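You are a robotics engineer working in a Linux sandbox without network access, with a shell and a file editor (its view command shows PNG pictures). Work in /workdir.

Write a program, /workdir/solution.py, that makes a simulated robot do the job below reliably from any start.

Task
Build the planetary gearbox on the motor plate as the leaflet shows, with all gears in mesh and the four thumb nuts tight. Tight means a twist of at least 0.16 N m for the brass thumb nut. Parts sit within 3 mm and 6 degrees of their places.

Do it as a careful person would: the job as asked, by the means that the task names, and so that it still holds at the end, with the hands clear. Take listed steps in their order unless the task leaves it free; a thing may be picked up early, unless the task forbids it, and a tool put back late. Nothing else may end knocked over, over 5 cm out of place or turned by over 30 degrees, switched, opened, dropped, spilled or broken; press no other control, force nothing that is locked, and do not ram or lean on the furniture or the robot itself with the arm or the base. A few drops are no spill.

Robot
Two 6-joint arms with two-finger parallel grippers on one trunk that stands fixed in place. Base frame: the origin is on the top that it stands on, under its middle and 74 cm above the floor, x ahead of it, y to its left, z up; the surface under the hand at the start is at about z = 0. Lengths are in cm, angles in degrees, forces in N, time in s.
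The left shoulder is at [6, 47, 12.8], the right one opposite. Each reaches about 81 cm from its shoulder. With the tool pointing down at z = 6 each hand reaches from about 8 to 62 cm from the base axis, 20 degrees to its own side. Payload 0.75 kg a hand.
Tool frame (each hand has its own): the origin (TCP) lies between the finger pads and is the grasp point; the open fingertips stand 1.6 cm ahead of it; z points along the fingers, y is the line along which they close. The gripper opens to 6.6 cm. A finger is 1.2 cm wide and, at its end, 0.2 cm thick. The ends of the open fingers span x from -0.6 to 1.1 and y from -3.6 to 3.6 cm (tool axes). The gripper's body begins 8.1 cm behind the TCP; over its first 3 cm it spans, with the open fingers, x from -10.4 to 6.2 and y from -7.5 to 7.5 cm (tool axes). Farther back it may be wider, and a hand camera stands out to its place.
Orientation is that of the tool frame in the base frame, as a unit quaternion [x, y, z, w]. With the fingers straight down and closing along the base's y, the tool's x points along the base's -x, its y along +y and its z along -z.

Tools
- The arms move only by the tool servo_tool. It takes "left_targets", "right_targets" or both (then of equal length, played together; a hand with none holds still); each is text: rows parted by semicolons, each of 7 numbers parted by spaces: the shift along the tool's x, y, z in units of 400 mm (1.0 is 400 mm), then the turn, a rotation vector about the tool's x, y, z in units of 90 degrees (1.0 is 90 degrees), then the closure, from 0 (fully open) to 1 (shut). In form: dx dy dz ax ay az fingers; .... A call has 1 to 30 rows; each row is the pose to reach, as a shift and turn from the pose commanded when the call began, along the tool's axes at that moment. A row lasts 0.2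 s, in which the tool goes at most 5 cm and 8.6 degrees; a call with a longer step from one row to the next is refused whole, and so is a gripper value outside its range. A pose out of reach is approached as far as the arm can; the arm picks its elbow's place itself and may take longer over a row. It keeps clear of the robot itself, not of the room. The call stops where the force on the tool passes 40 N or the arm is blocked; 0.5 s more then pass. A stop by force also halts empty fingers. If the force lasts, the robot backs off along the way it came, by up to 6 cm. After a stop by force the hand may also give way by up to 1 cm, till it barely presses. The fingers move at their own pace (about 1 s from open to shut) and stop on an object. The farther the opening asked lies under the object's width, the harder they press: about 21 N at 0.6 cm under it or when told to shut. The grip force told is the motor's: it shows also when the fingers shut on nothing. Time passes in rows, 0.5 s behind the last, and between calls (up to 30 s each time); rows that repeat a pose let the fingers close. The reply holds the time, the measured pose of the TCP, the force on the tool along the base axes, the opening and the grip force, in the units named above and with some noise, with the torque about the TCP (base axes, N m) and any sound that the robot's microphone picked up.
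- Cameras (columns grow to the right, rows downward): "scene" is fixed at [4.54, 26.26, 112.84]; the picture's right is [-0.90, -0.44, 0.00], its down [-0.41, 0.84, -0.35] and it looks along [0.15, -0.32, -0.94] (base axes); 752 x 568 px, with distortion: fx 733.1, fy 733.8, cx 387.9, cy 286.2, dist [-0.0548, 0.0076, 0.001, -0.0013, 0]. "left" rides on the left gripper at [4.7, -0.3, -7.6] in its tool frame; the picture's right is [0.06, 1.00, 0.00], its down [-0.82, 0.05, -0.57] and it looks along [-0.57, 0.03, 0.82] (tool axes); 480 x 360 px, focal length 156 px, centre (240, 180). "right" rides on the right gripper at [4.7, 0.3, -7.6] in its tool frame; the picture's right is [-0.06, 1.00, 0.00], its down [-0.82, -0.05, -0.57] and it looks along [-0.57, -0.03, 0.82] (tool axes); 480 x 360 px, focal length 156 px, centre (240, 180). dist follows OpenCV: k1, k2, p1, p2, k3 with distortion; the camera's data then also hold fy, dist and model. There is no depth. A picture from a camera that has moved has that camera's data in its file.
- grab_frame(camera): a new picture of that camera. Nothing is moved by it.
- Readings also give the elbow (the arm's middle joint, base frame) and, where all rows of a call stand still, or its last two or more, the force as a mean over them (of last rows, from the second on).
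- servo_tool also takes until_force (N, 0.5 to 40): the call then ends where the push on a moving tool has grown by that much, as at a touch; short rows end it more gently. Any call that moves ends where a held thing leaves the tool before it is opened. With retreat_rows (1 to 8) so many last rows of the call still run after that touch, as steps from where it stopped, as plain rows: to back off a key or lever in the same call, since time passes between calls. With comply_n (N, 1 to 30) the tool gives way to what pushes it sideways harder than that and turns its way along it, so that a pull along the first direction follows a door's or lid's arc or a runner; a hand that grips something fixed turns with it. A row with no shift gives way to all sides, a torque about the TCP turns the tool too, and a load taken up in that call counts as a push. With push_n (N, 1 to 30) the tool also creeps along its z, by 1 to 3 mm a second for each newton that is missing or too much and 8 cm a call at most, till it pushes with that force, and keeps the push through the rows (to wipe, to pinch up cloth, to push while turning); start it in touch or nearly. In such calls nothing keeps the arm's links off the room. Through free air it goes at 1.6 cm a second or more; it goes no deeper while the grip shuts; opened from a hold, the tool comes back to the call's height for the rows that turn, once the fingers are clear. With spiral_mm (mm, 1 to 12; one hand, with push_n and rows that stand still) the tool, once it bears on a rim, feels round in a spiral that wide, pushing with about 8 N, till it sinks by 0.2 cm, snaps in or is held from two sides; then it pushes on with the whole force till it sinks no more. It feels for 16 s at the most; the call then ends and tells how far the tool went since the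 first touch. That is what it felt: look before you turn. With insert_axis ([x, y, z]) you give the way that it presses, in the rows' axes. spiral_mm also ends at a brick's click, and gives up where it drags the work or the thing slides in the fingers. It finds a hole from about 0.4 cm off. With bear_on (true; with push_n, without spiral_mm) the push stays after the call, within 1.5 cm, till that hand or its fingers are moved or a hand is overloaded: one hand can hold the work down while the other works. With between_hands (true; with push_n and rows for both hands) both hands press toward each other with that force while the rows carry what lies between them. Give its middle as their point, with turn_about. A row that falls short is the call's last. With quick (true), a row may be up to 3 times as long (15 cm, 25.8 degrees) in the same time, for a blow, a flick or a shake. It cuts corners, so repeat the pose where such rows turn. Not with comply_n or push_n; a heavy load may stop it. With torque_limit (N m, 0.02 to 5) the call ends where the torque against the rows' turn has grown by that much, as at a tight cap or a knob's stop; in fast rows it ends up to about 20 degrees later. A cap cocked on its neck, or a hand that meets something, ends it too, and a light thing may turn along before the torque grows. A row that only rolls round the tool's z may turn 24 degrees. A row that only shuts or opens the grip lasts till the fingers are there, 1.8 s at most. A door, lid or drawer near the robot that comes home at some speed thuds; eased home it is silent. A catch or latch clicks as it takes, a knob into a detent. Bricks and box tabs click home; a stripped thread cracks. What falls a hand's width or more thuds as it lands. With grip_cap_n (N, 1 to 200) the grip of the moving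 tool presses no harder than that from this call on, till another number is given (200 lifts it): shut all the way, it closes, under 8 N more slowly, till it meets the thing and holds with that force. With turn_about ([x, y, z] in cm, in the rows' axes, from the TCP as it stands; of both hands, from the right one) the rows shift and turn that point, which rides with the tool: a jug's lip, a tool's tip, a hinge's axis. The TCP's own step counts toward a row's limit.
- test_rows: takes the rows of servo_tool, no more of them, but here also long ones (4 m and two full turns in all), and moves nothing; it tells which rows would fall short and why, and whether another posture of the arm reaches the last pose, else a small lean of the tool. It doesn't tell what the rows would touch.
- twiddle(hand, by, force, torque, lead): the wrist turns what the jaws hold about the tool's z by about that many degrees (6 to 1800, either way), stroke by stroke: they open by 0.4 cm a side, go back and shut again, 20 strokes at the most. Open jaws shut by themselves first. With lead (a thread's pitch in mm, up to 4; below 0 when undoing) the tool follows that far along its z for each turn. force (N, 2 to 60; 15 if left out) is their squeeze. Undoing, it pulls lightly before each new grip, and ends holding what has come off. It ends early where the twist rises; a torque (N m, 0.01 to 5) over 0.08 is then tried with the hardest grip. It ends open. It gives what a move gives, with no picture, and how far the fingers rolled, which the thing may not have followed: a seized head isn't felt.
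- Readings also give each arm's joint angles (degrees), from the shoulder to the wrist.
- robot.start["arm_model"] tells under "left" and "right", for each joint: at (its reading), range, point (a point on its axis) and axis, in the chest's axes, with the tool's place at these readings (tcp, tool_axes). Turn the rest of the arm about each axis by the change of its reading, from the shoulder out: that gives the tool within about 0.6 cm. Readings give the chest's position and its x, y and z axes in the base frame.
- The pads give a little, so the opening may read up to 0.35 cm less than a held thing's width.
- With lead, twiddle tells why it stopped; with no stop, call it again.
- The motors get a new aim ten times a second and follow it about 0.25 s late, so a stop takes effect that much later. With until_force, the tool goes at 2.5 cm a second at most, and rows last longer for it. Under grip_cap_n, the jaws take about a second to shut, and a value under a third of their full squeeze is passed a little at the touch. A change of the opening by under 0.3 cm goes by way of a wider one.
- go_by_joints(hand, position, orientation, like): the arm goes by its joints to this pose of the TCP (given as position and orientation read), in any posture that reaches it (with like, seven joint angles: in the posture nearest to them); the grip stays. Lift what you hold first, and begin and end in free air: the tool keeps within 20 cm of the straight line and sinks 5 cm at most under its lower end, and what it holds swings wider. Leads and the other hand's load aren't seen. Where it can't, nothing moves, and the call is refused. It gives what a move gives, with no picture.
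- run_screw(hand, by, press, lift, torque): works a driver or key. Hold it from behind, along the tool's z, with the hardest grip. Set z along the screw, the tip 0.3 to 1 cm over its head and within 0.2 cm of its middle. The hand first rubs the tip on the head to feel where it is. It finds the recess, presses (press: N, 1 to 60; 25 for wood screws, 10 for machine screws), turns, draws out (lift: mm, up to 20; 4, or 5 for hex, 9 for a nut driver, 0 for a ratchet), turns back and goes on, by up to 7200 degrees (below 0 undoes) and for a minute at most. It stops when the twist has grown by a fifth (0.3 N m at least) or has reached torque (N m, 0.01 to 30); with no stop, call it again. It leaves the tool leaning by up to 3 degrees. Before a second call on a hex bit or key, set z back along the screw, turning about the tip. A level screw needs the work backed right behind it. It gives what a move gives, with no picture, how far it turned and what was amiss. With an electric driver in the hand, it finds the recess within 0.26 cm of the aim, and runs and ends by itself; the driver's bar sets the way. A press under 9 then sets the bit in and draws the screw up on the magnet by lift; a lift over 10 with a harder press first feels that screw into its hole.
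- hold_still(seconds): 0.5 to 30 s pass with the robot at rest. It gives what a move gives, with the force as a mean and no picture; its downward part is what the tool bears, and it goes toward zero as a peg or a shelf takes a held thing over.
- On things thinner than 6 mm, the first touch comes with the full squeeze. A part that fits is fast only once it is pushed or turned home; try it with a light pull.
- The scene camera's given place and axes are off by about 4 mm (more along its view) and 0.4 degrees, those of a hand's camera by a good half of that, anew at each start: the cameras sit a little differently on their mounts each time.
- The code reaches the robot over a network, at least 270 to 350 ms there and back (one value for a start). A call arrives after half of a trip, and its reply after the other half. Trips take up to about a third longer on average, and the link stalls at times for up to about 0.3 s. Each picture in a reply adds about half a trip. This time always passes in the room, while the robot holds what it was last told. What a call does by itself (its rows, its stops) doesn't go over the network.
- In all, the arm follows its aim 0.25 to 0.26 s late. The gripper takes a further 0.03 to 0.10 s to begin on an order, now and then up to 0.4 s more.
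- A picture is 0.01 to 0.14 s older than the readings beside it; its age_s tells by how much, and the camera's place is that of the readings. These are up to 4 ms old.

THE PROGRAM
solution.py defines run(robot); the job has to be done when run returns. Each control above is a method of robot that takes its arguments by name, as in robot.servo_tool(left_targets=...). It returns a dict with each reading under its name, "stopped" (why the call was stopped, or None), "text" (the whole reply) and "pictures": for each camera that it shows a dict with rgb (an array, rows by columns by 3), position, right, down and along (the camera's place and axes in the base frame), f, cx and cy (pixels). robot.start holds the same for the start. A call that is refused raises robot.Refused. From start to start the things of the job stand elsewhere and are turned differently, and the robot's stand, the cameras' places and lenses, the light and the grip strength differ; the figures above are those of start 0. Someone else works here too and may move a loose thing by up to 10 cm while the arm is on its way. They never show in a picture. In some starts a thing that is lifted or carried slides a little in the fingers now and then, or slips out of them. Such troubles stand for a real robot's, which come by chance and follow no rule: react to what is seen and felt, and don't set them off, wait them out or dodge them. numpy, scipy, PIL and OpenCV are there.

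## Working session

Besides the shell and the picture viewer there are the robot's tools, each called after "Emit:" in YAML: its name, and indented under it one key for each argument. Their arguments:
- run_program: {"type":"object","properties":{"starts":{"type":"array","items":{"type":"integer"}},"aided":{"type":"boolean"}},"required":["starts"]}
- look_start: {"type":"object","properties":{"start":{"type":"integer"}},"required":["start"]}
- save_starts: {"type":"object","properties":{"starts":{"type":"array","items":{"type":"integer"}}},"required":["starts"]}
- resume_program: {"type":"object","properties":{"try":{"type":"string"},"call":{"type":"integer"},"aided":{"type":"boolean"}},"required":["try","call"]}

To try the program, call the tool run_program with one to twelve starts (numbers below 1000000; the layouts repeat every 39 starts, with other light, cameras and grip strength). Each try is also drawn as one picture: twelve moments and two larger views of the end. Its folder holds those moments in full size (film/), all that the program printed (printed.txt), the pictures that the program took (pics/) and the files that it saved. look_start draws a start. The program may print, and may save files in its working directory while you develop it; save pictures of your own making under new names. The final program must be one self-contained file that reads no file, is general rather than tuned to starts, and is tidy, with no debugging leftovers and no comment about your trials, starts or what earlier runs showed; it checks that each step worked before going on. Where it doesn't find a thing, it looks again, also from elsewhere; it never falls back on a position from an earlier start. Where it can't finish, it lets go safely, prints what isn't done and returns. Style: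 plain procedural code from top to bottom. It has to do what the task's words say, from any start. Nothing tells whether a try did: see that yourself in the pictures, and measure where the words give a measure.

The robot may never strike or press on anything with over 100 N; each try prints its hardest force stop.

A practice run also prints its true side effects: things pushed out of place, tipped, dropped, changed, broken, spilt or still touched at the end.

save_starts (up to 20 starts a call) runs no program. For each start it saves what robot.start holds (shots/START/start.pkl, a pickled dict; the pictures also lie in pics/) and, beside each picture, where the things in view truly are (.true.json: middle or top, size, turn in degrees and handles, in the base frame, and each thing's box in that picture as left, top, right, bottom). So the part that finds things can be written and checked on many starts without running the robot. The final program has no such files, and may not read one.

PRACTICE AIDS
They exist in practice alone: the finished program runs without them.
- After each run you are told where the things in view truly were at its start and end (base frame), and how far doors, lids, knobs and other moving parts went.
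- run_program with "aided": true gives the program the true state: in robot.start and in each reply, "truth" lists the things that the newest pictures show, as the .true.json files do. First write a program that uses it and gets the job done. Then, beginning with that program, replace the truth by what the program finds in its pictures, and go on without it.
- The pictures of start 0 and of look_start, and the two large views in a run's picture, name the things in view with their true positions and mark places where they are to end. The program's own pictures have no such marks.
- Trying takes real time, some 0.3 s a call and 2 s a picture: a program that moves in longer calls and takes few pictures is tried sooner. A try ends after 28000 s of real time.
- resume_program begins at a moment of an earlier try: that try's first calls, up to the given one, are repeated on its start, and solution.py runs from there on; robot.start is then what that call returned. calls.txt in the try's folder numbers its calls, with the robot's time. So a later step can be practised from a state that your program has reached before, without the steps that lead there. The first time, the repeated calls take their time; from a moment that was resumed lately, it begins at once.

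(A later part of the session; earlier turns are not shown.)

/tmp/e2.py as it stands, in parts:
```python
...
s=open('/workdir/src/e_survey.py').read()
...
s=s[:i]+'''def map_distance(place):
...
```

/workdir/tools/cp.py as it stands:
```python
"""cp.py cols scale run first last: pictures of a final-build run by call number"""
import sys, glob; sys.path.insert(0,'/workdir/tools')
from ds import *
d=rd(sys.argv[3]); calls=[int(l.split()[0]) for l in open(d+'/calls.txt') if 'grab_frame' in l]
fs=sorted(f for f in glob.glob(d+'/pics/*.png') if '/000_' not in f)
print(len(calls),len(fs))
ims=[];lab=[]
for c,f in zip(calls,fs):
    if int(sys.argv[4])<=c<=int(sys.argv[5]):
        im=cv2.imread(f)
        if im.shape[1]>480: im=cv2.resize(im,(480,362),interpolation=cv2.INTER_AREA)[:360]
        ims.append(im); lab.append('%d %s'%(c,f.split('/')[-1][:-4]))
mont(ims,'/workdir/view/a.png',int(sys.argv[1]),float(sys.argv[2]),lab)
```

```bash
cd /workdir && for s in 177 178 179 180 181 182 183 184 185 186 187 188; do echo "== $s: $(grep go_by runs/053_start$s/calls.txt | awk '{printf "%s(%ds) ",$1,$2}')"; done; cat > tools/tm.py <<'E'
import sys
L=[l.split() for l in open('/workdir/runs/%s/calls.txt'%sys.argv[1])]
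t=[float(l[1]) for l in L]; s=''
for i in range(int(sys.argv[2]),min(int(sys.argv[3]),len(L))):
    n=L[i][3]; s+=' '+('P%d'%(i+1) if n=='grab_frame' else '\n%d J'%(i+1) if n=='go_by_joints' else '%.1f'%(t[i]-t[i-1]))
print(s)
E
python tools/tm.py 053_start178 400 680; python tools/tm.py 053_start181 420 700
```

```text
== 177: 1(0s) 3(5s) 441(825s) 494(950s) 551(1083s) 607(1214s) 
== 178: 1(0s) 3(5s) 423(741s) 482(875s) 539(1007s) 607(1160s) 677(1314s) 
== 179: 1(1s) 3(5s) 477(928s) 536(1061s) 592(1194s) 616(1236s) 733(1500s) 
== 180: 1(0s) 3(6s) 445(842s) 499(970s) 550(1096s) 626(1267s) 
== 181: 1(0s) 3(6s) 144(253s) 333(588s) 478(882s) 548(1041s) 620(1202s) 695(1369s) 
== 182: 1(0s) 3(3s) 438(815s) 512(985s) 579(1143s) 663(1326s) 
== 183: 1(1s) 3(6s) 426(841s) 477(969s) 532(1103s) 590(1241s) 
== 184: 1(0s) 3(3s) 433(799s) 491(937s) 578(1123s) 649(1290s) 
== 185: 1(0s) 3(3s) 432(791s) 489(924s) 539(1048s) 616(1220s) 
== 186: 1(1s) 3(4s) 234(427s) 236(430s) 428(812s) 482(944s) 532(1068s) 601(1229s) 
== 187: 1(0s) 3(6s) 425(835s) 483(972s) 493(989s) 539(1105s) 683(1385s) 
== 188: 1(1s) 3(5s) 448(882s) 498(1011s) 549(1137s) 618(1295s) 
 P401 3.9 P403 1.6 P405 3.8 3.6 1.2 P409 1.8 1.4 P412 5.2 P414 2.7 P416 2.5 1.6 P419 3.1 1.8 1.2 
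423 J 1.9 P425 4.1 P427 4.3 P429 2.7 P431 2.5 1.6 P434 3.5 P436 1.4 P438 3.8 3.7 1.4 3.7 1.4 6.2 1.4 3.6 1.4 6.2 1.4 3.6 1.4 6.2 1.5 3.6 1.4 6.2 1.4 3.6 1.4 6.2 1.4 3.6 1.4 6.3 1.4 3.6 1.4 2.3 1.4 1.6 1.5 1.2 1.2 1.2 1.2 1.2 1.2 1.1 2.6 1.2 P481 
482 J 3.8 P484 3.0 P486 2.4 1.6 P489 4.9 P491 1.4 P493 3.9 4.8 1.4 3.6 1.4 6.2 1.4 3.6 1.4 6.3 1.4 3.6 1.4 6.2 1.4 3.6 1.4 6.2 1.4 3.7 1.4 6.3 1.4 3.6 1.4 6.2 1.4 3.6 1.4 2.6 1.4 1.6 1.4 1.2 1.0 1.0 1.0 1.0 1.0 1.1 1.0 1.0 1.6 1.2 P538 
539 J 4.9 2.0 P542 2.7 P544 2.5 1.6 P547 5.1 1.2 1.8 1.2 1.6 1.8 2.3 P555 2.7 P557 2.4 1.6 P560 3.4 P562 1.4 P564 2.3 3.6 1.4 3.6 1.5 6.2 1.4 3.8 1.4 6.2 2.0 3.6 1.4 6.2 1.4 3.6 1.4 6.2 1.9 3.7 1.4 6.2 1.9 3.7 1.4 6.2 1.4 3.7 1.4 4.3 1.4 1.2 1.4 1.3 1.2 1.2 1.2 1.2 1.2 1.6 1.2 P606 
607 J 4.9 1.2 P610 2.6 P612 2.4 1.6 P615 3.7 1.8 1.4 2.9 1.6 2.0 P622 2.6 P624 2.4 1.6 P627 4.2 P629 1.4 P631 3.9 3.4 1.9 3.6 1.4 6.2 1.4 3.6 1.4 6.3 1.4 3.6 1.4 6.2 1.4 3.7 1.4 6.3 1.4 3.6 1.4 6.2 1.4 3.6 1.5 6.2 1.4 3.6 1.4 2.5 1.4 1.7 1.4 1.2 1.2 1.2 1.2 1.2 1.3 1.2 1.3 1.0 2.4 1.2 P676 
677 J 3.7
 3.7 3.6 1.2 P424 2.0 1.4 P427 4.3 P429 2.8 P431 2.5 1.6 P434 2.9 P436 1.6 P438 3.8 4.4 1.4 3.6 1.4 6.3 1.3 3.6 1.4 6.4 1.4 3.8 1.4 6.2 1.4 3.8 1.4 6.3 1.3 3.7 1.3 6.4 1.5 3.6 1.4 6.3 1.4 3.7 1.4 2.1 1.4 1.8 1.4 1.2 1.1 1.0 1.5 1.2 P477 
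478 J 4.6 P480 2.7 P482 2.4 1.6 P485 4.5 1.8 1.2 1.6 1.8 5.4 1.0 4.9 1.6 P495 2.7 P497 1.7 P499 2.7 1.6 P502 3.2 P504 1.3 P506 3.7 3.4 1.4 3.6 1.4 6.2 1.4 3.6 1.4 6.2 1.4 3.6 1.4 6.2 1.4 3.5 1.5 6.2 1.4 3.5 1.4 6.3 1.4 3.6 1.4 6.1 1.4 3.7 1.4 2.9 1.3 1.4 1.4 1.2 1.3 1.0 1.1 1.0 1.4 1.2 P547 
548 J 4.5 2.6 P551 2.6 P553 1.7 P555 2.5 1.5 P558 3.9 1.8 1.2 1.6 1.8 5.3 1.0 4.8 1.4 P568 2.6 P570 2.5 1.6 P573 3.4 P575 1.7 P577 3.8 3.6 1.4 3.7 1.4 6.2 1.3 3.6 1.4 6.2 1.4 3.6 1.4 6.1 1.5 3.6 1.4 6.1 1.5 3.6 1.4 6.2 1.4 3.7 1.4 6.1 1.4 3.7 1.4 2.4 1.5 1.6 1.3 1.2 1.2 1.2 1.2 1.2 1.0 1.6 1.2 P619 
620 J 4.8 4.7 P623 2.6 P625 1.7 P627 1.8 P629 2.1 1.6 P632 4.4 1.7 1.2 1.6 1.8 5.0 1.0 4.9 1.4 P642 2.7 P644 2.4 1.6 P647 3.6 P649 1.4 P651 3.8 4.4 1.4 3.6 1.3 6.2 1.4 3.6 1.4 6.2 1.4 3.6 1.4 6.2 1.9 3.6 1.4 6.2 1.4 3.7 1.4 6.2 1.4 3.6 1.4 6.2 1.4 3.6 1.3 1.7 1.9 2.0 1.4 1.2 1.2 1.2 1.4 1.3 1.2 1.2 1.5 1.2 P694 
695 J 4.4
```

```bash
cd /workdir && python tools/tm.py 053_start181 120 160; python tools/tm.py 053_start181 310 345;  python tools/tm.py 053_start186 220 250; rm -f view/a.png; python tools/cp.py 5 0.53 053_start181 128 152; cp view/a.png view/b.png; python tools/cp.py 5 0.53 053_start181 316 340; cp view/a.png view/c.png; python tools/cp.py 5 0.53 053_start178 555 606;  python - <<'E'
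import cv2,numpy as np
ims=[cv2.imread('/workdir/view/%s.png'%n) for n in 'bca']; w=max(i.shape[1] for i in ims)
cv2.imwrite('/workdir/view/d.png',np.vstack([np.pad(i,((0,6),(0,w-i.shape[1]),(0,0))) for i in ims]))
E
```

```text
 2.5 P122 2.1 1.6 P125 4.2 P127 1.4 P129 3.8 3.6 2.0 P133 1.7 2.0 P136 4.8 P138 2.5 P140 1.6 1.6 P143 
144 J 4.1 P146 1.5 P148 3.8 3.6 2.0 P152 1.8 2.0 P155 4.5 P157 2.5 P159 2.1
 P311 3.8 P313 1.6 P315 3.8 3.6 1.7 P319 1.8 1.5 P322 3.7 P324 2.4 P326 2.1 1.6 P329 2.5 1.9 1.2 
333 J 1.6 P335 4.2 P337 5.2 2.4 P340 5.7 3.4 P343 3.2 P345
 1.9 1.8 P223 6.5 1.3 P226 2.7 P228 2.3 1.7 P231 5.2 2.1 
234 J 1.3 
236 J 3.5 1.9 1.3 2.5 1.6 3.0 P243 2.6 P245 2.4 1.7 P248 4.3 P250
196 196
196 196
187 187
```

View /workdir/view/d.png

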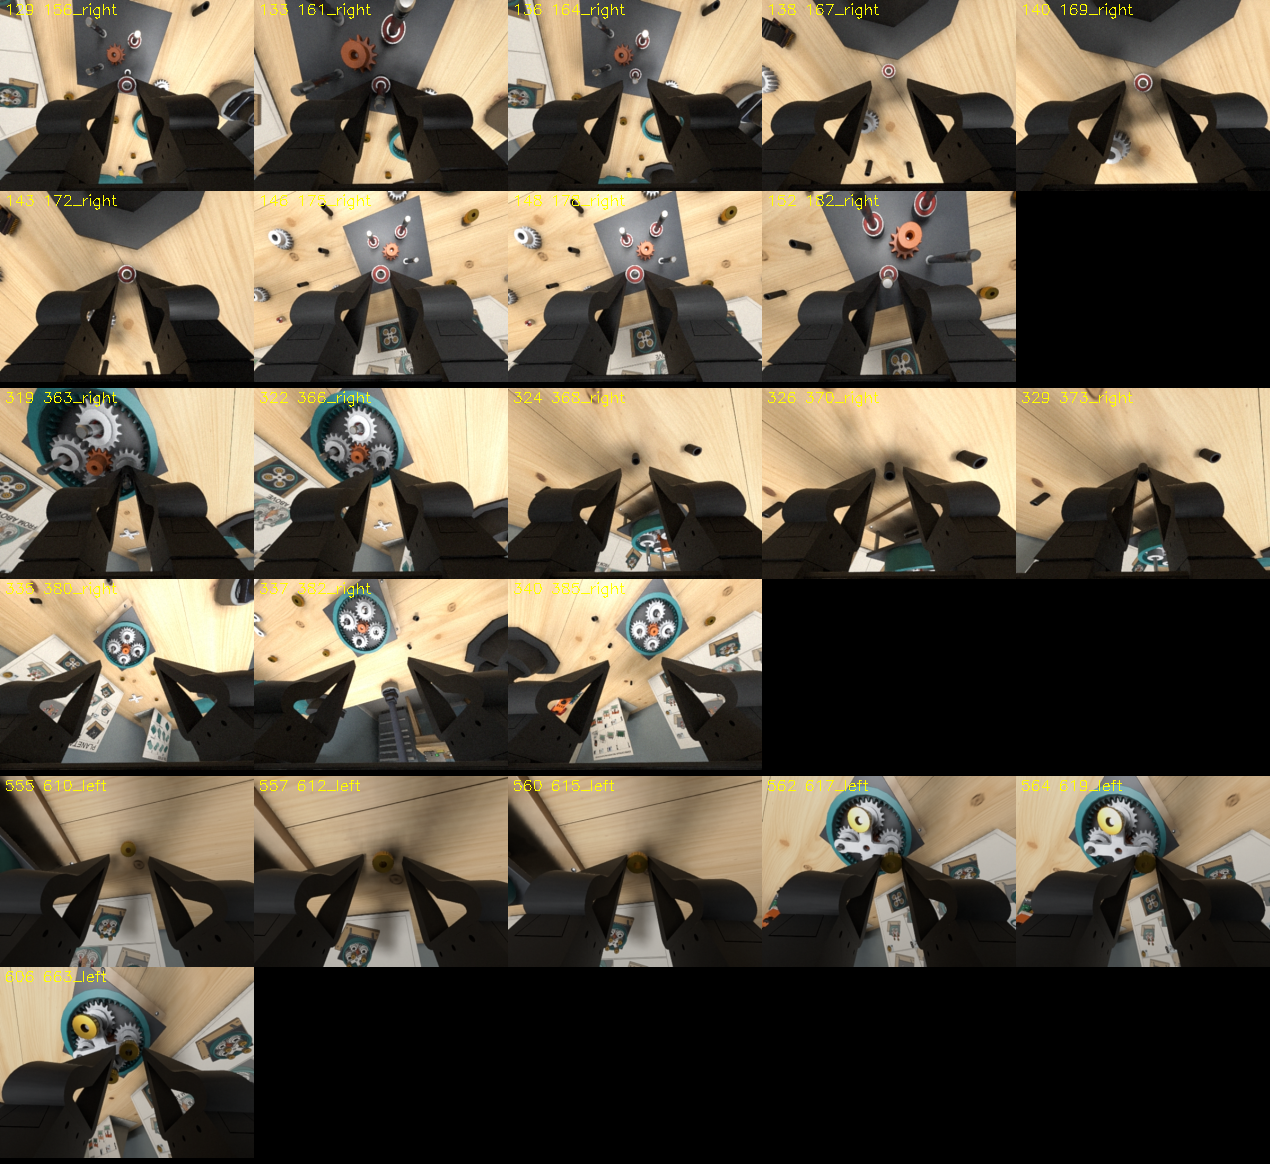

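Emit:
run_program:
  starts: [189,190,191,192,193,194,195,196,197,198,199,200]

```text
start 189: the program ran to its end; ended at 1385 s after 672 calls; force stops 0; side effects: none; picture: runs/054_start189/film.png
truly, at the start (base frame, cm): sun gear middle [8.4, -9.5, 1.7], turned 151.0 degrees; planet bearing middle [33.3, 3.2, 0.6], turned 57.0 degrees; planet gear middle [29.4, -5.1, 1.2], turned 176.0 degrees; pin spacer middle [21.6, -18.3, 1.3], turned 114.0 degrees; planet bearing middle [47.6, 16.7, 0.6], turned -92.0 degrees; planet gear middle [16.1, 15.6, 1.2], turned 2.0 degrees; pin spacer middle [42.4, -26.2, 1.3], turned -80.0 degrees; planet bearing middle [50.0, 4.1, 0.6], turned -101.0 degrees; planet gear middle [42.7, -1.1, 1.2], turned -42.0 degrees; pin spacer middle [9.7, 17.5, 1.3], turned -143.0 degrees; planet bearing middle [35.3, -8.1, 0.6], turned 32.0 degrees; planet gear middle [35.9, -20.7, 1.2], turned 70.0 degrees; pin spacer middle [46.8, -15.3, 1.3], turned 30.0 degrees; ring gear middle [38.7, 33.3, 1.2], turned -93.0 degrees; cross brace middle [34.9, 57.5, 0.5], turned 138.0 degrees; brass thumb nut middle [14.5, 21.6, 0.9], turned -107.0 degrees
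truly, at the end (base frame, cm): sun gear middle [33.5, 15.0, 7.6], turned 159.0 degrees; planet gear middle [36.1, 12.5, 7.1], turned -149.0 degrees; planet gear middle [30.9, 12.4, 7.1], turned -40.0 degrees; planet gear middle [30.8, 17.6, 7.1], turned -30.0 degrees; pin spacer middle [36.2, 17.7, 8.4], turned -107.0 degrees; planet gear middle [36.1, 17.7, 7.1], turned -159.0 degrees; ring gear middle [33.5, 15.1, 7.0], turned -140.0 degrees; cross brace middle [33.5, 15.0, 10.2], turned 45.0 degrees; brass thumb nut middle [36.1, 17.7, 11.5], turned -73.0 degrees; brass thumb nut middle [30.8, 17.7, 11.5], turned -88.0 degrees; brass thumb nut middle [30.8, 12.4, 11.5], turned 87.0 degrees; brass thumb nut middle [36.1, 12.4, 11.5], turned 100.0 degrees; clamp nut middle [27.0, -55.0, 8.4], turned -90.0 degrees; fan guard middle [27.0, -47.0, 6.2], turned -90.0 degrees; cooling fan middle [27.0, -47.0, 5.9], turned -90.0 degrees; clamp nut middle [27.0, -39.0, 8.4], turned -90.0 degrees
The gearbox is built and its four nuts are tight.

start 190: the program ran to its end; ended at 1278 s after 634 calls; force stops 0; side effects: none; picture: runs/054_start190/film.png
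truly, at the start (base frame, cm): sun gear middle [44.5, 7.2, 1.7], turned 67.0 degrees; planet bearing middle [39.4, -13.0, 0.6], turned -138.0 degrees; planet gear middle [40.8, -4.2, 1.2], turned 160.0 degrees; pin spacer middle [16.3, -5.5, 1.3], turned 60.0 degrees; planet bearing middle [16.7, -0.6, 0.6], turned 137.0 degrees; planet gear middle [6.5, -9.9, 1.2], turned 145.0 degrees; pin spacer middle [21.4, -17.5, 1.3], turned -10.0 degrees; planet bearing middle [41.6, 17.1, 0.6], turned 26.0 degrees; planet gear middle [30.7, -8.2, 1.2], turned -54.0 degrees; pin spacer middle [37.8, 9.3, 1.3], turned 147.0 degrees; planet bearing middle [24.2, -13.2, 0.6], turned -139.0 degrees; planet gear middle [33.8, -25.4, 1.2], turned 15.0 degrees; pin spacer middle [28.9, -1.7, 1.3], turned 134.0 degrees; ring gear middle [14.4, 29.7, 1.2], turned -31.0 degrees; cross brace middle [33.7, 27.3, 0.5], turned -7.0 degrees; brass thumb nut middle [18.8, 55.7, 0.9], turned -163.0 degrees
truly, at the end (base frame, cm): sun gear middle [28.5, 10.0, 7.6], turned 24.0 degrees; planet gear middle [25.9, 7.4, 7.1], turned 169.0 degrees; planet gear middle [31.1, 7.4, 7.1], turned 100.0 degrees; planet gear middle [25.9, 12.6, 7.1], turned -61.0 degrees; pin spacer middle [31.2, 12.7, 8.4], turned -85.0 degrees; planet gear middle [31.1, 12.6, 7.1], turned -29.0 degrees; ring gear middle [28.5, 10.0, 7.0], turned -24.0 degrees; cross brace middle [28.5, 10.0, 10.2], turned -45.0 degrees; brass thumb nut middle [25.8, 7.4, 11.5], turned 113.0 degrees; brass thumb nut middle [31.1, 7.4, 11.5], turned 172.0 degrees; brass thumb nut middle [25.8, 12.7, 11.5], turned 73.0 degrees; brass thumb nut middle [31.1, 12.7, 11.5], turned 138.0 degrees; clamp nut middle [22.0, -44.0, 8.4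], turned -90.0 degrees; fan guard middle [22.0, -52.0, 6.2], turned -90.0 degrees; cooling fan middle [22.0, -52.0, 5.9], turned -90.0 degrees; clamp nut middle [22.0, -60.0, 8.4], turned -90.0 degrees
The gearbox is built and its four nuts are tight.

start 191: the program ran to its end; ended at 1454 s after 698 calls; force stops 0; side effects: none; picture: runs/054_start191/film.png
truly, at the start (base frame, cm): sun gear middle [17.7, -3.8, 1.7], turned -169.0 degrees; planet bearing middle [30.5, -28.6, 0.6], turned 46.0 degrees; planet gear middle [44.0, 2.2, 1.2], turned 114.0 degrees; pin spacer middle [45.4, -27.8, 1.3], turned -106.0 degrees; planet bearing middle [19.2, -22.7, 0.6], turned -146.0 degrees; planet gear middle [16.2, 4.4, 1.2], turned 51.0 degrees; pin spacer middle [26.7, -23.3, 1.3], turned 135.0 degrees; planet bearing middle [51.3, -24.4, 0.6], turned 176.0 degrees; planet gear middle [25.5, -15.0, 1.2], turned 150.0 degrees; pin spacer middle [16.4, -11.1, 1.3], turned -76.0 degrees; planet bearing middle [15.3, -32.0, 0.6], turned 60.0 degrees; planet gear middle [38.0, -15.3, 1.2], turned -99.0 degrees; pin spacer middle [16.4, -15.1, 1.3], turned 163.0 degrees; ring gear middle [30.8, 21.8, 1.2], turned 152.0 degrees; cross brace middle [52.7, 38.2, 0.5], turned 127.0 degrees; brass thumb nut middle [45.5, 24.4, 0.9], turned -135.0 degrees
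truly, at the end (base frame, cm): sun gear middle [33.5, 5.0, 7.6], turned -170.0 degrees; planet gear middle [36.1, 7.7, 7.1], turned 0.0 degrees; planet gear middle [36.2, 2.5, 7.1], turned 69.0 degrees; planet gear middle [30.9, 7.6, 7.1], turned 151.0 degrees; planet gear middle [30.9, 2.3, 7.1], turned -98.0 degrees; pin spacer middle [36.2, 7.7, 8.4], turned -177.0 degrees; ring gear middle [33.6, 5.0, 7.0], turned 130.0 degrees; cross brace middle [33.5, 5.0, 10.2], turned 45.0 degrees; brass thumb nut middle [36.1, 7.7, 11.5], turned -150.0 degrees; brass thumb nut middle [30.8, 7.7, 11.5], turned -52.0 degrees; brass thumb nut middle [36.2, 2.4, 11.5], turned 175.0 degrees; brass thumb nut middle [30.8, 2.4, 11.5], turned -157.0 degrees; clamp nut middle [27.0, -49.0, 8.4], turned -90.0 degrees; fan guard middle [27.0, -57.0, 6.2], turned -90.0 degrees; cooling fan middle [27.0, -57.0, 5.9], turned -90.0 degrees; fan deck middle [27.0, -57.0, 4.8], turned -90.0 degrees
truly, parts that move: teal kit box right back ear turns from 90 (shut) to 0 (open) degrees: 0 at the start, 0 to 0 on the way, 0 at the end; teal kit box right lid wing turns from 90 (shut) to 0 (open) degrees: 0 at the start, 0 to 0 on the way, 0 at the end; teal kit box right side turns from 90 (shut) to 0 (open) degrees: 0 at the start, 0 to 0 on the way, 0 at the end
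The gearbox is built and its four nuts are tight.

start 192: the program ran to its end; ended at 1344 s after 672 calls; force stops 0; side effects: none; picture: runs/054_start192/film.png
truly, at the start (base frame, cm): sun gear middle [47.5, -13.8, 1.7], turned 153.0 degrees; planet bearing middle [38.8, -23.9, 0.6], turned 133.0 degrees; planet gear middle [45.0, 7.1, 1.2], turned -12.0 degrees; pin spacer middle [17.3, -16.4, 1.3], turned -61.0 degrees; planet bearing middle [14.9, -29.9, 0.6], turned -97.0 degrees; planet gear middle [45.5, -23.9, 1.2], turned 102.0 degrees; pin spacer middle [12.2, -3.9, 1.3], turned 65.0 degrees; planet bearing middle [32.8, -20.0, 0.6], turned 45.0 degrees; planet gear middle [25.3, -10.6, 1.2], turned 114.0 degrees; pin spacer middle [11.9, 3.1, 1.3], turned -23.0 degrees; planet bearing middle [19.9, 2.2, 0.6], turned -55.0 degrees; planet gear middle [37.4, -12.0, 1.2], turned -178.0 degrees; pin spacer middle [35.1, -28.2, 1.3], turned -7.0 degrees; ring gear middle [19.2, 18.3, 1.2], turned -134.0 degrees; cross brace middle [42.6, 25.0, 0.5], turned 101.0 degrees; brass thumb nut middle [27.0, 38.9, 0.9], turned 3.0 degrees
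truly, at the end (base frame, cm): sun gear middle [33.5, 5.0, 7.6], turned 166.0 degrees; planet gear middle [36.1, 7.7, 7.1], turned 17.0 degrees; pin spacer middle [36.1, 2.4, 8.4], turned -55.0 degrees; planet gear middle [30.8, 7.6, 7.1], turned -173.0 degrees; pin spacer middle [30.8, 2.3, 8.4], turned 56.0 degrees; planet gear middle [30.8, 2.3, 7.1], turned 135.0 degrees; pin spacer middle [30.8, 7.7, 8.4], turned -62.0 degrees; planet gear middle [36.1, 2.4, 7.1], turned -136.0 degrees; pin spacer middle [36.1, 7.6, 8.4], turned 23.0 degrees; ring gear middle [33.4, 5.0, 7.0], turned -142.0 degrees; cross brace middle [33.5, 5.0, 10.2], turned 45.0 degrees; brass thumb nut middle [36.1, 7.7, 11.5], turned -76.0 degrees; brass thumb nut middle [36.2, 2.4, 11.5], turned -152.0 degrees; brass thumb nut middle [30.8, 7.7, 11.5], turned -26.0 degrees; brass thumb nut middle [30.8, 2.4, 11.5], turned 147.0 degrees; clamp nut middle [27.0, -49.0, 8.4], turned -90.0 degrees
The gearbox is built and its four nuts are tight.

start 193: the program ran to its end; ended at 1296 s after 642 calls; force stops 0; side effects: none; picture: runs/054_start193/film.png
truly, at the start (base frame, cm): sun gear middle [44.8, 7.9, 1.7], turned 134.0 degrees; planet bearing middle [17.3, 6.2, 0.6], turned -16.0 degrees; planet gear middle [45.6, -24.1, 1.2], turned 180.0 degrees; pin spacer middle [46.4, -17.9, 1.3], turned 168.0 degrees; planet bearing middle [29.5, -4.5, 0.6], turned 24.0 degrees; planet gear middle [36.1, -14.8, 1.2], turned -70.0 degrees; pin spacer middle [16.4, -19.7, 1.3], turned 51.0 degrees; planet bearing middle [43.8, 2.4, 0.6], turned 155.0 degrees; planet gear middle [26.3, -11.9, 1.2], turned 79.0 degrees; pin spacer middle [21.8, -18.6, 1.3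], turned 58.0 degrees; planet bearing middle [39.2, 25.8, 0.6], turned -166.0 degrees; planet gear middle [15.6, -3.7, 1.2], turned 180.0 degrees; pin spacer middle [36.7, -4.3, 1.3], turned -117.0 degrees; ring gear middle [12.3, 24.8, 1.2], turned 178.0 degrees; cross brace middle [44.0, 46.1, 0.5], turned 121.0 degrees; brass thumb nut middle [26.9, 33.4, 0.9], turned 158.0 degrees
truly, at the end (base frame, cm): sun gear middle [33.5, 10.0, 7.6], turned -144.0 degrees; planet gear middle [30.9, 7.4, 7.1], turned -156.0 degrees; pin spacer middle [36.2, 12.7, 8.4], turned -76.0 degrees; planet gear middle [36.0, 12.7, 7.1], turned -98.0 degrees; planet gear middle [30.9, 12.6, 7.1], turned 93.0 degrees; planet gear middle [36.1, 7.4, 7.1], turned -148.0 degrees; ring gear middle [33.5, 10.0, 7.0], turned -162.0 degrees; cross brace middle [33.5, 10.0, 10.2], turned 45.0 degrees; brass thumb nut middle [30.8, 12.7, 11.5], turned 158.0 degrees; brass thumb nut middle [30.8, 7.4, 11.5], turned 121.0 degrees; brass thumb nut middle [36.1, 12.7, 11.5], turned 120.0 degrees; brass thumb nut middle [36.1, 7.4, 11.5], turned 14.0 degrees; clamp nut middle [27.0, -44.0, 8.4], turned -90.0 degrees; fan guard middle [27.0, -52.0, 6.2], turned -90.0 degrees; cooling fan middle [27.0, -52.0, 5.9], turned -90.0 degrees; clamp nut middle [27.0, -60.0, 8.4], turned -90.0 degrees
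The gearbox is built and its four nuts are tight.

start 194: the program ran to its end; ended at 1232 s after 594 calls; force stops 0; side effects: none; picture: runs/054_start194/film.png
truly, at the start (base frame, cm): sun gear middle [46.6, 1.8, 1.7], turned 81.0 degrees; planet bearing middle [40.9, -23.7, 0.6], turned -20.0 degrees; planet gear middle [25.6, -29.7, 1.2], turned 111.0 degrees; pin spacer middle [31.5, -16.0, 1.3], turned -107.0 degrees; planet bearing middle [44.7, 8.5, 0.6], turned 126.0 degrees; planet gear middle [12.9, -30.3, 1.2], turned 120.0 degrees; pin spacer middle [40.3, -19.3, 1.3], turned 76.0 degrees; planet bearing middle [20.4, -37.3, 0.6], turned 140.0 degrees; planet gear middle [18.7, -2.7, 1.2], turned -16.0 degrees; pin spacer middle [36.7, -12.0, 1.3], turned -109.0 degrees; planet bearing middle [45.4, -15.4, 0.6], turned 155.0 degrees; planet gear middle [32.9, -42.6, 1.2], turned 51.0 degrees; pin spacer middle [23.6, -12.7, 1.3], turned -126.0 degrees; ring gear middle [16.0, 23.9, 1.2], turned -25.0 degrees; cross brace middle [42.2, 19.1, 0.5], turned -47.0 degrees; brass thumb nut middle [22.1, 4.3, 0.9], turned -123.0 degrees
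truly, at the end (base frame, cm): sun gear middle [33.5, 0.0, 7.6], turned 39.0 degrees; planet gear middle [36.2, -2.6, 7.1], turned 49.0 degrees; pin spacer middle [36.2, -2.7, 8.4], turned -113.0 degrees; planet gear middle [30.9, -2.7, 7.1], turned 80.0 degrees; planet gear middle [30.8, 2.6, 7.1], turned 12.0 degrees; pin spacer middle [36.1, 2.6, 8.4], turned -98.0 degrees; planet gear middle [36.1, 2.6, 7.1], turned 120.0 degrees; pin spacer middle [30.8, -2.7, 8.4], turned -130.0 degrees; ring gear middle [33.5, -0.1, 7.0], turned -35.0 degrees; cross brace middle [33.5, 0.0, 10.2], turned -135.0 degrees; brass thumb nut middle [30.8, -2.6, 11.5], turned 121.0 degrees; brass thumb nut middle [36.2, 2.7, 11.5], turned 16.0 degrees; brass thumb nut middle [36.2, -2.6, 11.5], turned -100.0 degrees; brass thumb nut middle [30.8, 2.7, 11.5], turned -112.0 degrees; clamp nut middle [27.0, -54.0, 8.4], turned -90.0 degrees; fan guard middle [27.0, -62.0, 6.2], turned -90.0 degrees
The gearbox is built and its four nuts are tight.

start 195: the program ran to its end; ended at 1290 s after 623 calls; force stops 0; side effects: none; picture: runs/054_start195/film.png
truly, at the start (base frame, cm): sun gear middle [7.6, -20.9, 1.7], turned -109.0 degrees; planet bearing middle [49.7, -0.5, 0.6], turned -67.0 degrees; planet gear middle [16.9, 4.8, 1.2], turned -68.0 degrees; pin spacer middle [30.1, -26.7, 1.3], turned -9.0 degrees; planet bearing middle [44.4, -1.0, 0.6], turned 26.0 degrees; planet gear middle [40.8, 7.0, 1.2], turned -8.0 degrees; pin spacer middle [22.3, -1.1, 1.3], turned 153.0 degrees; planet bearing middle [58.1, -35.8, 0.6], turned -2.0 degrees; planet gear middle [32.0, -37.7, 1.2], turned -160.0 degrees; pin spacer middle [20.0, -15.5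, 1.3], turned -156.0 degrees; planet bearing middle [49.0, -33.0, 0.6], turned -15.0 degrees; planet gear middle [49.1, -19.0, 1.2], turned -79.0 degrees; pin spacer middle [9.8, -12.2, 1.3], turned 152.0 degrees; ring gear middle [29.0, 16.6, 1.2], turned -91.0 degrees; cross brace middle [45.0, 18.4, 0.5], turned -42.0 degrees; brass thumb nut middle [21.1, -5.3, 0.9], turned -71.0 degrees
truly, at the end (base frame, cm): sun gear middle [33.5, -5.0, 7.6], turned -116.0 degrees; planet gear middle [30.9, -7.6, 7.1], turned -95.0 degrees; planet gear middle [30.9, -2.4, 7.1], turned 34.0 degrees; planet gear middle [36.1, -2.4, 7.1], turned -138.0 degrees; planet gear middle [36.1, -7.6, 7.1], turned 114.0 degrees; ring gear middle [33.6, -5.1, 7.0], turned 161.0 degrees; cross brace middle [33.5, -5.0, 10.2], turned -135.0 degrees; brass thumb nut middle [30.8, -7.7, 11.5], turned 160.0 degrees; brass thumb nut middle [36.2, -7.7, 11.5], turned -177.0 degrees; brass thumb nut middle [30.8, -2.3, 11.5], turned 71.0 degrees; brass thumb nut middle [36.2, -2.3, 11.5], turned -173.0 degrees; clamp nut middle [27.0, -59.0, 8.4], turned -90.0 degrees; burnt stepper driver middle [23.5, -49.5, 1.2], turned -76.0 degrees; gear motor middle [23.5, 49.0, 0.9], turned -70.0 degrees; fan guard middle [27.0, -67.0, 6.2], turned -90.0 degrees; cooling fan middle [27.0, -67.0, 5.9], turned -90.0 degrees
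The gearbox is built and its four nuts are tight.

start 196: the program ran to its end; ended at 1252 s after 620 calls; force stops 0; side effects: none; picture: runs/054_start196/film.png
truly, at the start (base frame, cm): sun gear middle [21.4, -9.9, 1.7], turned -155.0 degrees; planet bearing middle [16.8, -21.9, 0.6], turned -16.0 degrees; planet gear middle [12.1, -5.4, 1.2], turned -129.0 degrees; pin spacer middle [40.5, -13.8, 1.3], turned 67.0 degrees; planet bearing middle [13.7, -34.3, 0.6], turned 51.0 degrees; planet gear middle [33.9, -13.7, 1.2], turned -102.0 degrees; pin spacer middle [50.7, -27.0, 1.3], turned -114.0 degrees; planet bearing middle [33.4, 15.3, 0.6], turned -48.0 degrees; planet gear middle [31.3, -35.8, 1.2], turned 122.0 degrees; pin spacer middle [47.1, -14.7, 1.3], turned 160.0 degrees; planet bearing middle [44.5, -25.7, 0.6], turned -63.0 degrees; planet gear middle [46.6, -3.4, 1.2], turned -66.0 degrees; pin spacer middle [55.4, -28.7, 1.3], turned 81.0 degrees; ring gear middle [17.9, 18.1, 1.2], turned -166.0 degrees; cross brace middle [44.2, 19.2, 0.5], turned 78.0 degrees; brass thumb nut middle [40.3, 32.4, 0.9], turned -24.0 degrees
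truly, at the end (base frame, cm): sun gear middle [33.5, 0.0, 7.6], turned -125.0 degrees; planet gear middle [30.8, 2.6, 7.1], turned -100.0 degrees; planet gear middle [30.9, -2.7, 7.1], turned -89.0 degrees; planet gear middle [36.1, -2.5, 7.1], turned 80.0 degrees; planet gear middle [36.1, 2.7, 7.1], turned -10.0 degrees; ring gear middle [33.5, 0.0, 7.0], turned -173.0 degrees; cross brace middle [33.5, 0.0, 10.2], turned 45.0 degrees; brass thumb nut middle [30.8, 2.7, 11.5], turned -43.0 degrees; brass thumb nut middle [36.2, 2.7, 11.5], turned 44.0 degrees; brass thumb nut middle [36.2, -2.6, 11.5], turned -108.0 degrees; brass thumb nut middle [30.8, -2.6, 11.5], turned -94.0 degrees; clamp nut middle [27.0, -54.0, 8.4], turned -90.0 degrees; fan guard middle [27.0, -62.0, 6.2], turned -90.0 degrees; cooling fan middle [27.0, -62.0, 5.9], turned -90.0 degrees; burnt stepper driver middle [23.5, -44.5, 1.2], turned -76.0 degrees; fan deck middle [27.0, -62.0, 4.8], turned -90.0 degrees
The gearbox is built and its four nuts are tight.

start 197: the program ran to its end; ended at 1215 s after 581 calls; force stops 0; side effects: none; picture: runs/054_start197/film.png
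truly, at the start (base frame, cm): sun gear middle [34.2, -29.5, 1.7], turned 80.0 degrees; planet bearing middle [27.5, -16.0, 0.6], turned -174.0 degrees; planet gear middle [10.2, 0.9, 1.2], turned 71.0 degrees; pin spacer middle [32.7, -20.0, 1.3], turned -85.0 degrees; planet bearing middle [21.1, 0.8, 0.6], turned 140.0 degrees; planet gear middle [47.2, -29.8, 1.2], turned -169.0 degrees; pin spacer middle [21.0, -28.7, 1.3], turned -6.0 degrees; planet bearing middle [12.1, -20.8, 0.6], turned 116.0 degrees; planet gear middle [12.2, -10.7, 1.2], turned 61.0 degrees; pin spacer middle [29.7, -35.8, 1.3], turned -178.0 degrees; planet bearing middle [49.1, 6.5, 0.6], turned -75.0 degrees; planet gear middle [42.5, -18.3, 1.2], turned 152.0 degrees; pin spacer middle [14.6, -24.8, 1.3], turned -14.0 degrees; ring gear middle [26.3, 22.9, 1.2], turned -89.0 degrees; cross brace middle [43.5, 16.7, 0.5], turned -178.0 degrees; brass thumb nut middle [59.1, 27.5, 0.9], turned -176.0 degrees
truly, at the end (base frame, cm): sun gear middle [33.5, 0.0, 7.6], turned 135.0 degrees; planet gear middle [30.8, 2.6, 7.1], turned -173.0 degrees; planet gear middle [36.0, 2.7, 7.1], turned -163.0 degrees; planet gear middle [30.9, -2.6, 7.1], turned 35.0 degrees; planet gear middle [36.1, -2.6, 7.1], turned 106.0 degrees; ring gear middle [33.4, 0.0, 7.0], turned -111.0 degrees; cross brace middle [33.5, 0.0, 10.2], turned 134.0 degrees; brass thumb nut middle [36.2, -2.6, 11.5], turned 42.0 degrees; brass thumb nut middle [36.2, 2.7, 11.5], turned -131.0 degrees; brass thumb nut middle [30.8, -2.6, 11.5], turned 10.0 degrees; brass thumb nut middle [30.8, 2.7, 11.5], turned -40.0 degrees; clamp nut middle [27.0, -54.0, 8.4], turned -90.0 degrees; fan guard middle [27.0,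 -62.0, 6.2], turned -90.0 degrees; cooling fan middle [27.0, -62.0, 5.9], turned -90.0 degrees; burnt stepper driver middle [23.5, -44.5, 1.2], turned -76.0 degrees; fan deck middle [27.0, -62.0, 4.8], turned -90.0 degrees
The gearbox is built and its four nuts are tight.

start 198: the program ran to its end; ended at 1454 s after 694 calls; force stops 0; side effects: none; picture: runs/054_start198/film.png
truly, at the start (base frame, cm): sun gear middle [14.5, -9.7, 1.7], turned 154.0 degrees; planet bearing middle [23.5, -40.4, 0.6], turned 128.0 degrees; planet gear middle [19.2, 19.1, 1.2], turned -21.0 degrees; pin spacer middle [21.2, -11.0, 1.3], turned -40.0 degrees; planet bearing middle [57.9, -24.2, 0.6], turned 146.0 degrees; planet gear middle [10.1, 5.3, 1.2], turned -61.0 degrees; pin spacer middle [34.0, -23.1, 1.3], turned 74.0 degrees; planet bearing middle [24.0, -22.4, 0.6], turned -38.0 degrees; planet gear middle [-0.3, -19.2, 1.2], turned 115.0 degrees; pin spacer middle [38.9, -20.9, 1.3], turned -151.0 degrees; planet bearing middle [42.9, -25.0, 0.6], turned 166.0 degrees; planet gear middle [31.7, -16.0, 1.2], turned 92.0 degrees; pin spacer middle [6.7, -21.0, 1.3], turned -4.0 degrees; ring gear middle [24.1, 33.6, 1.2], turned 0.0 degrees; cross brace middle [41.0, 0.1, 0.5], turned -12.0 degrees; brass thumb nut middle [7.1, 33.9, 0.9], turned 50.0 degrees
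truly, at the end (base frame, cm): sun gear middle [28.5, 5.0, 7.6], turned 156.0 degrees; planet gear middle [31.2, 2.4, 7.1], turned -6.0 degrees; planet gear middle [31.1, 7.7, 7.1], turned -16.0 degrees; pin spacer middle [25.8, 7.6, 8.4], turned 80.0 degrees; planet gear middle [25.9, 7.6, 7.1], turned 112.0 degrees; planet gear middle [25.9, 2.3, 7.1], turned 82.0 degrees; pin spacer middle [25.8, 2.4, 8.4], turned -32.0 degrees; ring gear middle [28.5, 5.0, 7.0], turned -34.0 degrees; cross brace middle [28.5, 5.0, 10.2], turned 45.0 degrees; brass thumb nut middle [25.8, 2.4, 11.5], turned 34.0 degrees; brass thumb nut middle [31.1, 7.7, 11.5], turned -81.0 degrees; brass thumb nut middle [25.8, 7.7, 11.5], turned 172.0 degrees; clamp nut middle [22.0, -49.0, 8.4], turned -90.0 degrees; fan guard middle [22.0, -57.0, 6.2], turned -90.0 degrees; cooling fan middle [22.0, -57.0, 5.9], turned -90.0 degrees; fan deck middle [22.0, -57.0, 4.8], turned -90.0 degrees
The gearbox is built and its four nuts are tight.

start 199: the program ran to its end; ended at 1577 s after 785 calls; force stops 2, the hardest at 42 N; side effects: none; picture: runs/054_start199/film.png
truly, at the start (base frame, cm): sun gear middle [30.1, -10.7, 1.7], turned -116.0 degrees; planet bearing middle [21.5, -28.4, 0.6], turned -17.0 degrees; planet gear middle [13.0, -5.2, 1.2], turned -12.0 degrees; pin spacer middle [31.6, -21.4, 1.3], turned -124.0 degrees; planet bearing middle [11.6, -22.2, 0.6], turned -18.0 degrees; planet gear middle [20.2, -14.6, 1.2], turned 135.0 degrees; pin spacer middle [40.0, -8.8, 1.3], turned -18.0 degrees; planet bearing middle [5.8, -28.5, 0.6], turned -101.0 degrees; planet gear middle [42.3, -2.7, 1.2], turned -140.0 degrees; pin spacer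 middle [34.1, -32.9, 1.3], turned 43.0 degrees; planet bearing middle [39.5, -12.3, 0.6], turned 176.0 degrees; planet gear middle [51.1, -26.1, 1.2], turned 168.0 degrees; pin spacer middle [27.2, -28.4, 1.3], turned 75.0 degrees; ring gear middle [5.0, 16.0, 1.2], turned 113.0 degrees; cross brace middle [36.2, 22.0, 0.5], turned 169.0 degrees; brass thumb nut middle [35.4, 38.6, 0.9], turned 67.0 degrees
truly, at the end (base frame, cm): sun gear middle [28.5, 5.0, 7.6], turned -71.0 degrees; planet gear middle [31.1, 2.4, 7.1], turned 2.0 degrees; planet gear middle [25.9, 2.3, 7.1], turned 93.0 degrees; planet gear middle [25.9, 7.6, 7.1], turned -96.0 degrees; pin spacer middle [31.1, 7.7, 8.4], turned 148.0 degrees; planet gear middle [31.1, 7.7, 7.1], turned -47.0 degrees; ring gear middle [28.5, 5.0, 7.0], turned 142.0 degrees; cross brace middle [28.5, 5.0, 10.2], turned 135.0 degrees; brass thumb nut middle [25.8, 7.7, 11.5], turned 43.0 degrees; brass thumb nut middle [25.8, 2.3, 11.5], turned -69.0 degrees; brass thumb nut middle [31.2, 2.3, 11.5], turned 9.0 degrees; brass thumb nut middle [31.2, 7.7, 11.5], turned -154.0 degrees; clamp nut middle [22.0, -49.0, 8.4], turned -90.0 degrees; fan guard middle [22.0, -57.0, 6.2], turned -90.0 degrees; cooling fan middle [22.0, -57.0, 5.9], turned -90.0 degrees; fan deck middle [22.0, -57.0, 4.8], turned -90.0 degrees
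The gearbox is built and its four nuts are tight.

start 200: the program ran to its end; ended at 1166 s after 580 calls; force stops 0; side effects: none; picture: runs/054_start200/film.png
truly, at the start (base frame, cm): sun gear middle [35.4, -18.3, 1.7], turned -172.0 degrees; planet bearing middle [47.1, -11.2, 0.6], turned -115.0 degrees; planet gear middle [44.3, -36.1, 1.2], turned -99.0 degrees; pin spacer middle [25.4, -12.7, 1.3], turned -55.0 degrees; planet bearing middle [44.8, -27.5, 0.6], turned 134.0 degrees; planet gear middle [27.2, -22.3, 1.2], turned -1.0 degrees; pin spacer middle [36.7, -31.2, 1.3], turned 161.0 degrees; planet bearing middle [34.0, -35.9, 0.6], turned -59.0 degrees; planet gear middle [19.2, -12.5, 1.2], turned 118.0 degrees; pin spacer middle [48.8, -21.6, 1.3], turned 63.0 degrees; planet bearing middle [30.0, -29.7, 0.6], turned -64.0 degrees; planet gear middle [45.9, 2.6, 1.2], turned -118.0 degrees; pin spacer middle [47.0, -17.7, 1.3], turned 116.0 degrees; ring gear middle [22.5, 19.9, 1.2], turned -50.0 degrees; cross brace middle [39.4, 35.6, 0.5], turned -178.0 degrees; brass thumb nut middle [10.8, 33.4, 0.9], turned -143.0 degrees
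truly, at the end (base frame, cm): sun gear middle [33.5, 0.0, 7.6], turned -119.0 degrees; planet gear middle [36.2, -2.6, 7.1], turned 16.0 degrees; pin spacer middle [36.2, -2.6, 8.4], turned -88.0 degrees; planet gear middle [30.9, 2.6, 7.1], turned 36.0 degrees; planet gear middle [30.9, -2.7, 7.1], turned 85.0 degrees; pin spacer middle [36.1, 2.7, 8.4], turned 63.0 degrees; planet gear middle [36.1, 2.6, 7.1], turned 127.0 degrees; pin spacer middle [30.8, 2.7, 8.4], turned 111.0 degrees; ring gear middle [33.5, 0.0, 7.0], turned -70.0 degrees; cross brace middle [33.5, 0.0, 10.2], turned 135.0 degrees; brass thumb nut middle [36.2, 2.7, 11.5], turned -171.0 degrees; brass thumb nut middle [30.8, -2.6, 11.5], turned 158.0 degrees; brass thumb nut middle [36.2, -2.6, 11.5], turned 136.0 degrees; brass thumb nut middle [30.8, 2.7, 11.5], turned 13.0 degrees; clamp nut middle [27.0, -54.0, 8.4], turned -90.0 degrees; fan guard middle [27.0, -62.0, 6.2], turned -90.0 degrees
The gearbox is built and its four nuts are tight.
```

```bash
cd /workdir && cmp solution.py solution_053.py && echo same && ls runs | tail -30 && ls runs/054_start198 && cat runs/054_start198/printed.txt | tail -20 && echo ---- && cat runs/054_start199/printed.txt | tail -20
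```

```text
same
049_start175
049_start176
050_start170
050_start174
051_start174
052_start174
053_start177
053_start178
053_start179
053_start180
053_start181
053_start182
053_start183
053_start184
053_start185
053_start186
053_start187
053_start188
054_start189
054_start190
054_start191
054_start192
054_start193
054_start194
054_start195
054_start196
054_start197
054_start198
054_start199
054_start200
calls.txt
film
film.png
pics
printed.txt
solution.py
The gearbox is built and its four nuts are tight.
----
The gearbox is built and its four nuts are tight.
```

View /workdir/runs/054_start198/film.png

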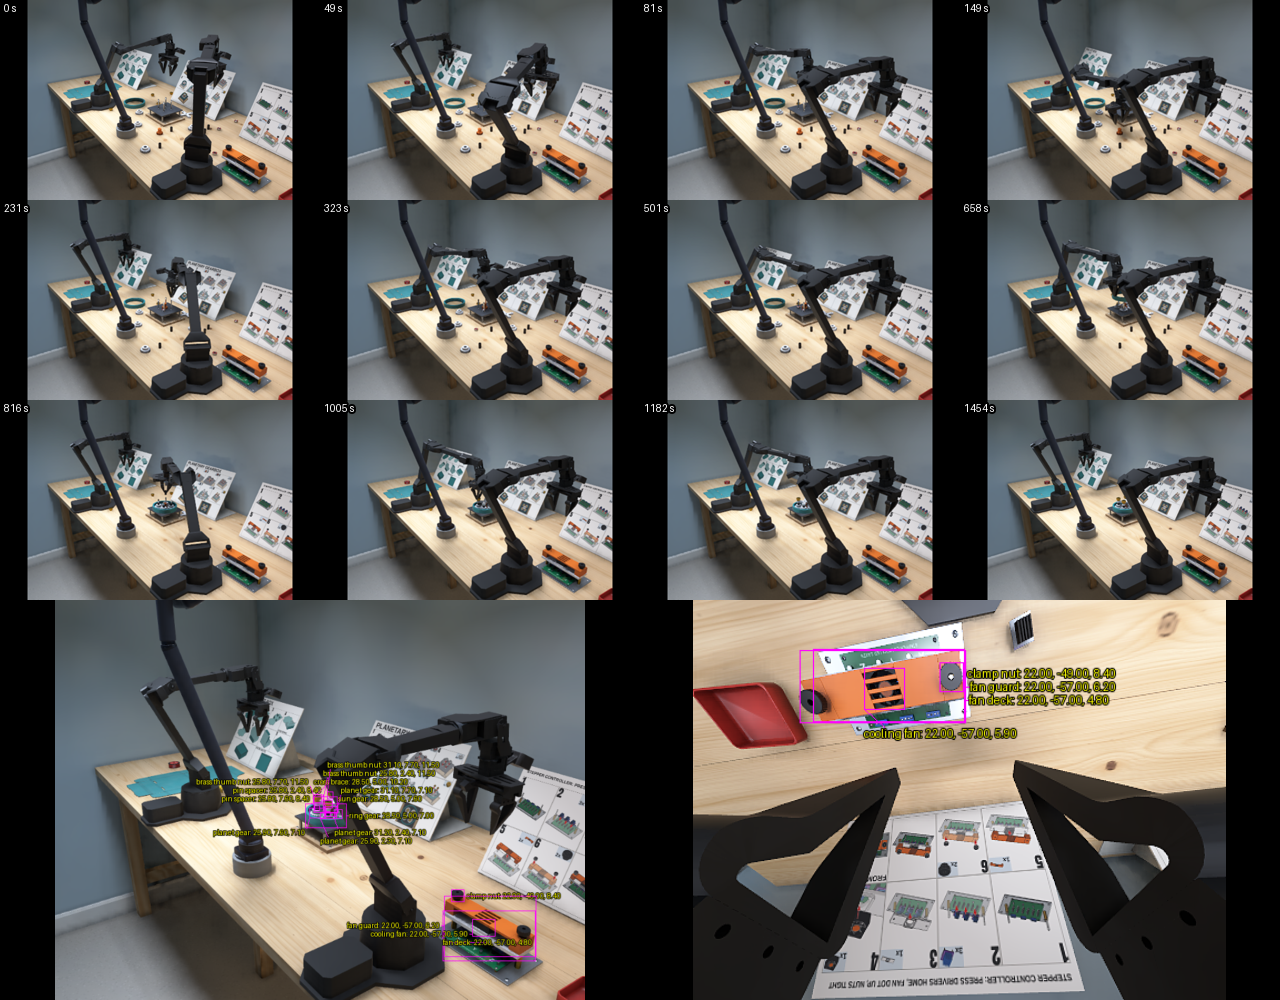

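```bash
cd /workdir && ls runs/054_start198/pics | tail -8 && tail -8 runs/054_start198/calls.txt | cut -c1-200 && echo && grep -n go_by runs/054_start199/calls.txt | cut -c1-200; cat tools/tm.py; cat tools/cp.py
```

```text
706_right.json
706_right.png
708_right.json
708_right.png
710_right.json
710_right.png
753_right.json
753_right.png
687 1440.8 s servo_tool
688 1441.9 s servo_tool
689 1444.4 s servo_tool
690 1445.7 s servo_tool
691 1446.1 s grab_frame
692 1447.4 s go_by_joints
693 1452.4 s servo_tool
694 1453.5 s servo_tool

1:1 0.9 s go_by_joints
3:3 6.3 s go_by_joints
156:156 280.4 s go_by_joints
275:275 512.3 s go_by_joints
377:377 695.4 s go_by_joints
505:505 946.3 s go_by_joints
573:573 1099.4 s go_by_joints
634:634 1237.3 s go_by_joints
690:690 1368.0 s go_by_joints
700:700 1390.4 s go_by_joints
702:702 1392.7 s go_by_joints
784:784 1571.5 s go_by_joints
import sys
L=[l.split() for l in open('/workdir/runs/%s/calls.txt'%sys.argv[1])]
t=[float(l[1]) for l in L]; s=''
for i in range(int(sys.argv[2]),min(int(sys.argv[3]),len(L))):
    n=L[i][3]; s+=' '+('P%d'%(i+1) if n=='grab_frame' else '\n%d J'%(i+1) if n=='go_by_joints' else '%.1f'%(t[i]-t[i-1]))
print(s)
"""cp.py cols scale run first last: pictures of a final-build run by call number"""
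import sys, glob; sys.path.insert(0,'/workdir/tools')
from ds import *
d=rd(sys.argv[3]); calls=[int(l.split()[0]) for l in open(d+'/calls.txt') if 'grab_frame' in l]
fs=sorted(f for f in glob.glob(d+'/pics/*.png') if '/000_' not in f)
print(len(calls),len(fs))
ims=[];lab=[]
for c,f in zip(calls,fs):
    if int(sys.argv[4])<=c<=int(sys.argv[5]):
        im=cv2.imread(f)
        if im.shape[1]>480: im=cv2.resize(im,(480,362),interpolation=cv2.INTER_AREA)[:360]
        ims.append(im); lab.append('%d %s'%(c,f.split('/')[-1][:-4]))
mont(ims,'/workdir/view/a.png',int(sys.argv[1]),float(sys.argv[2]),lab)
```

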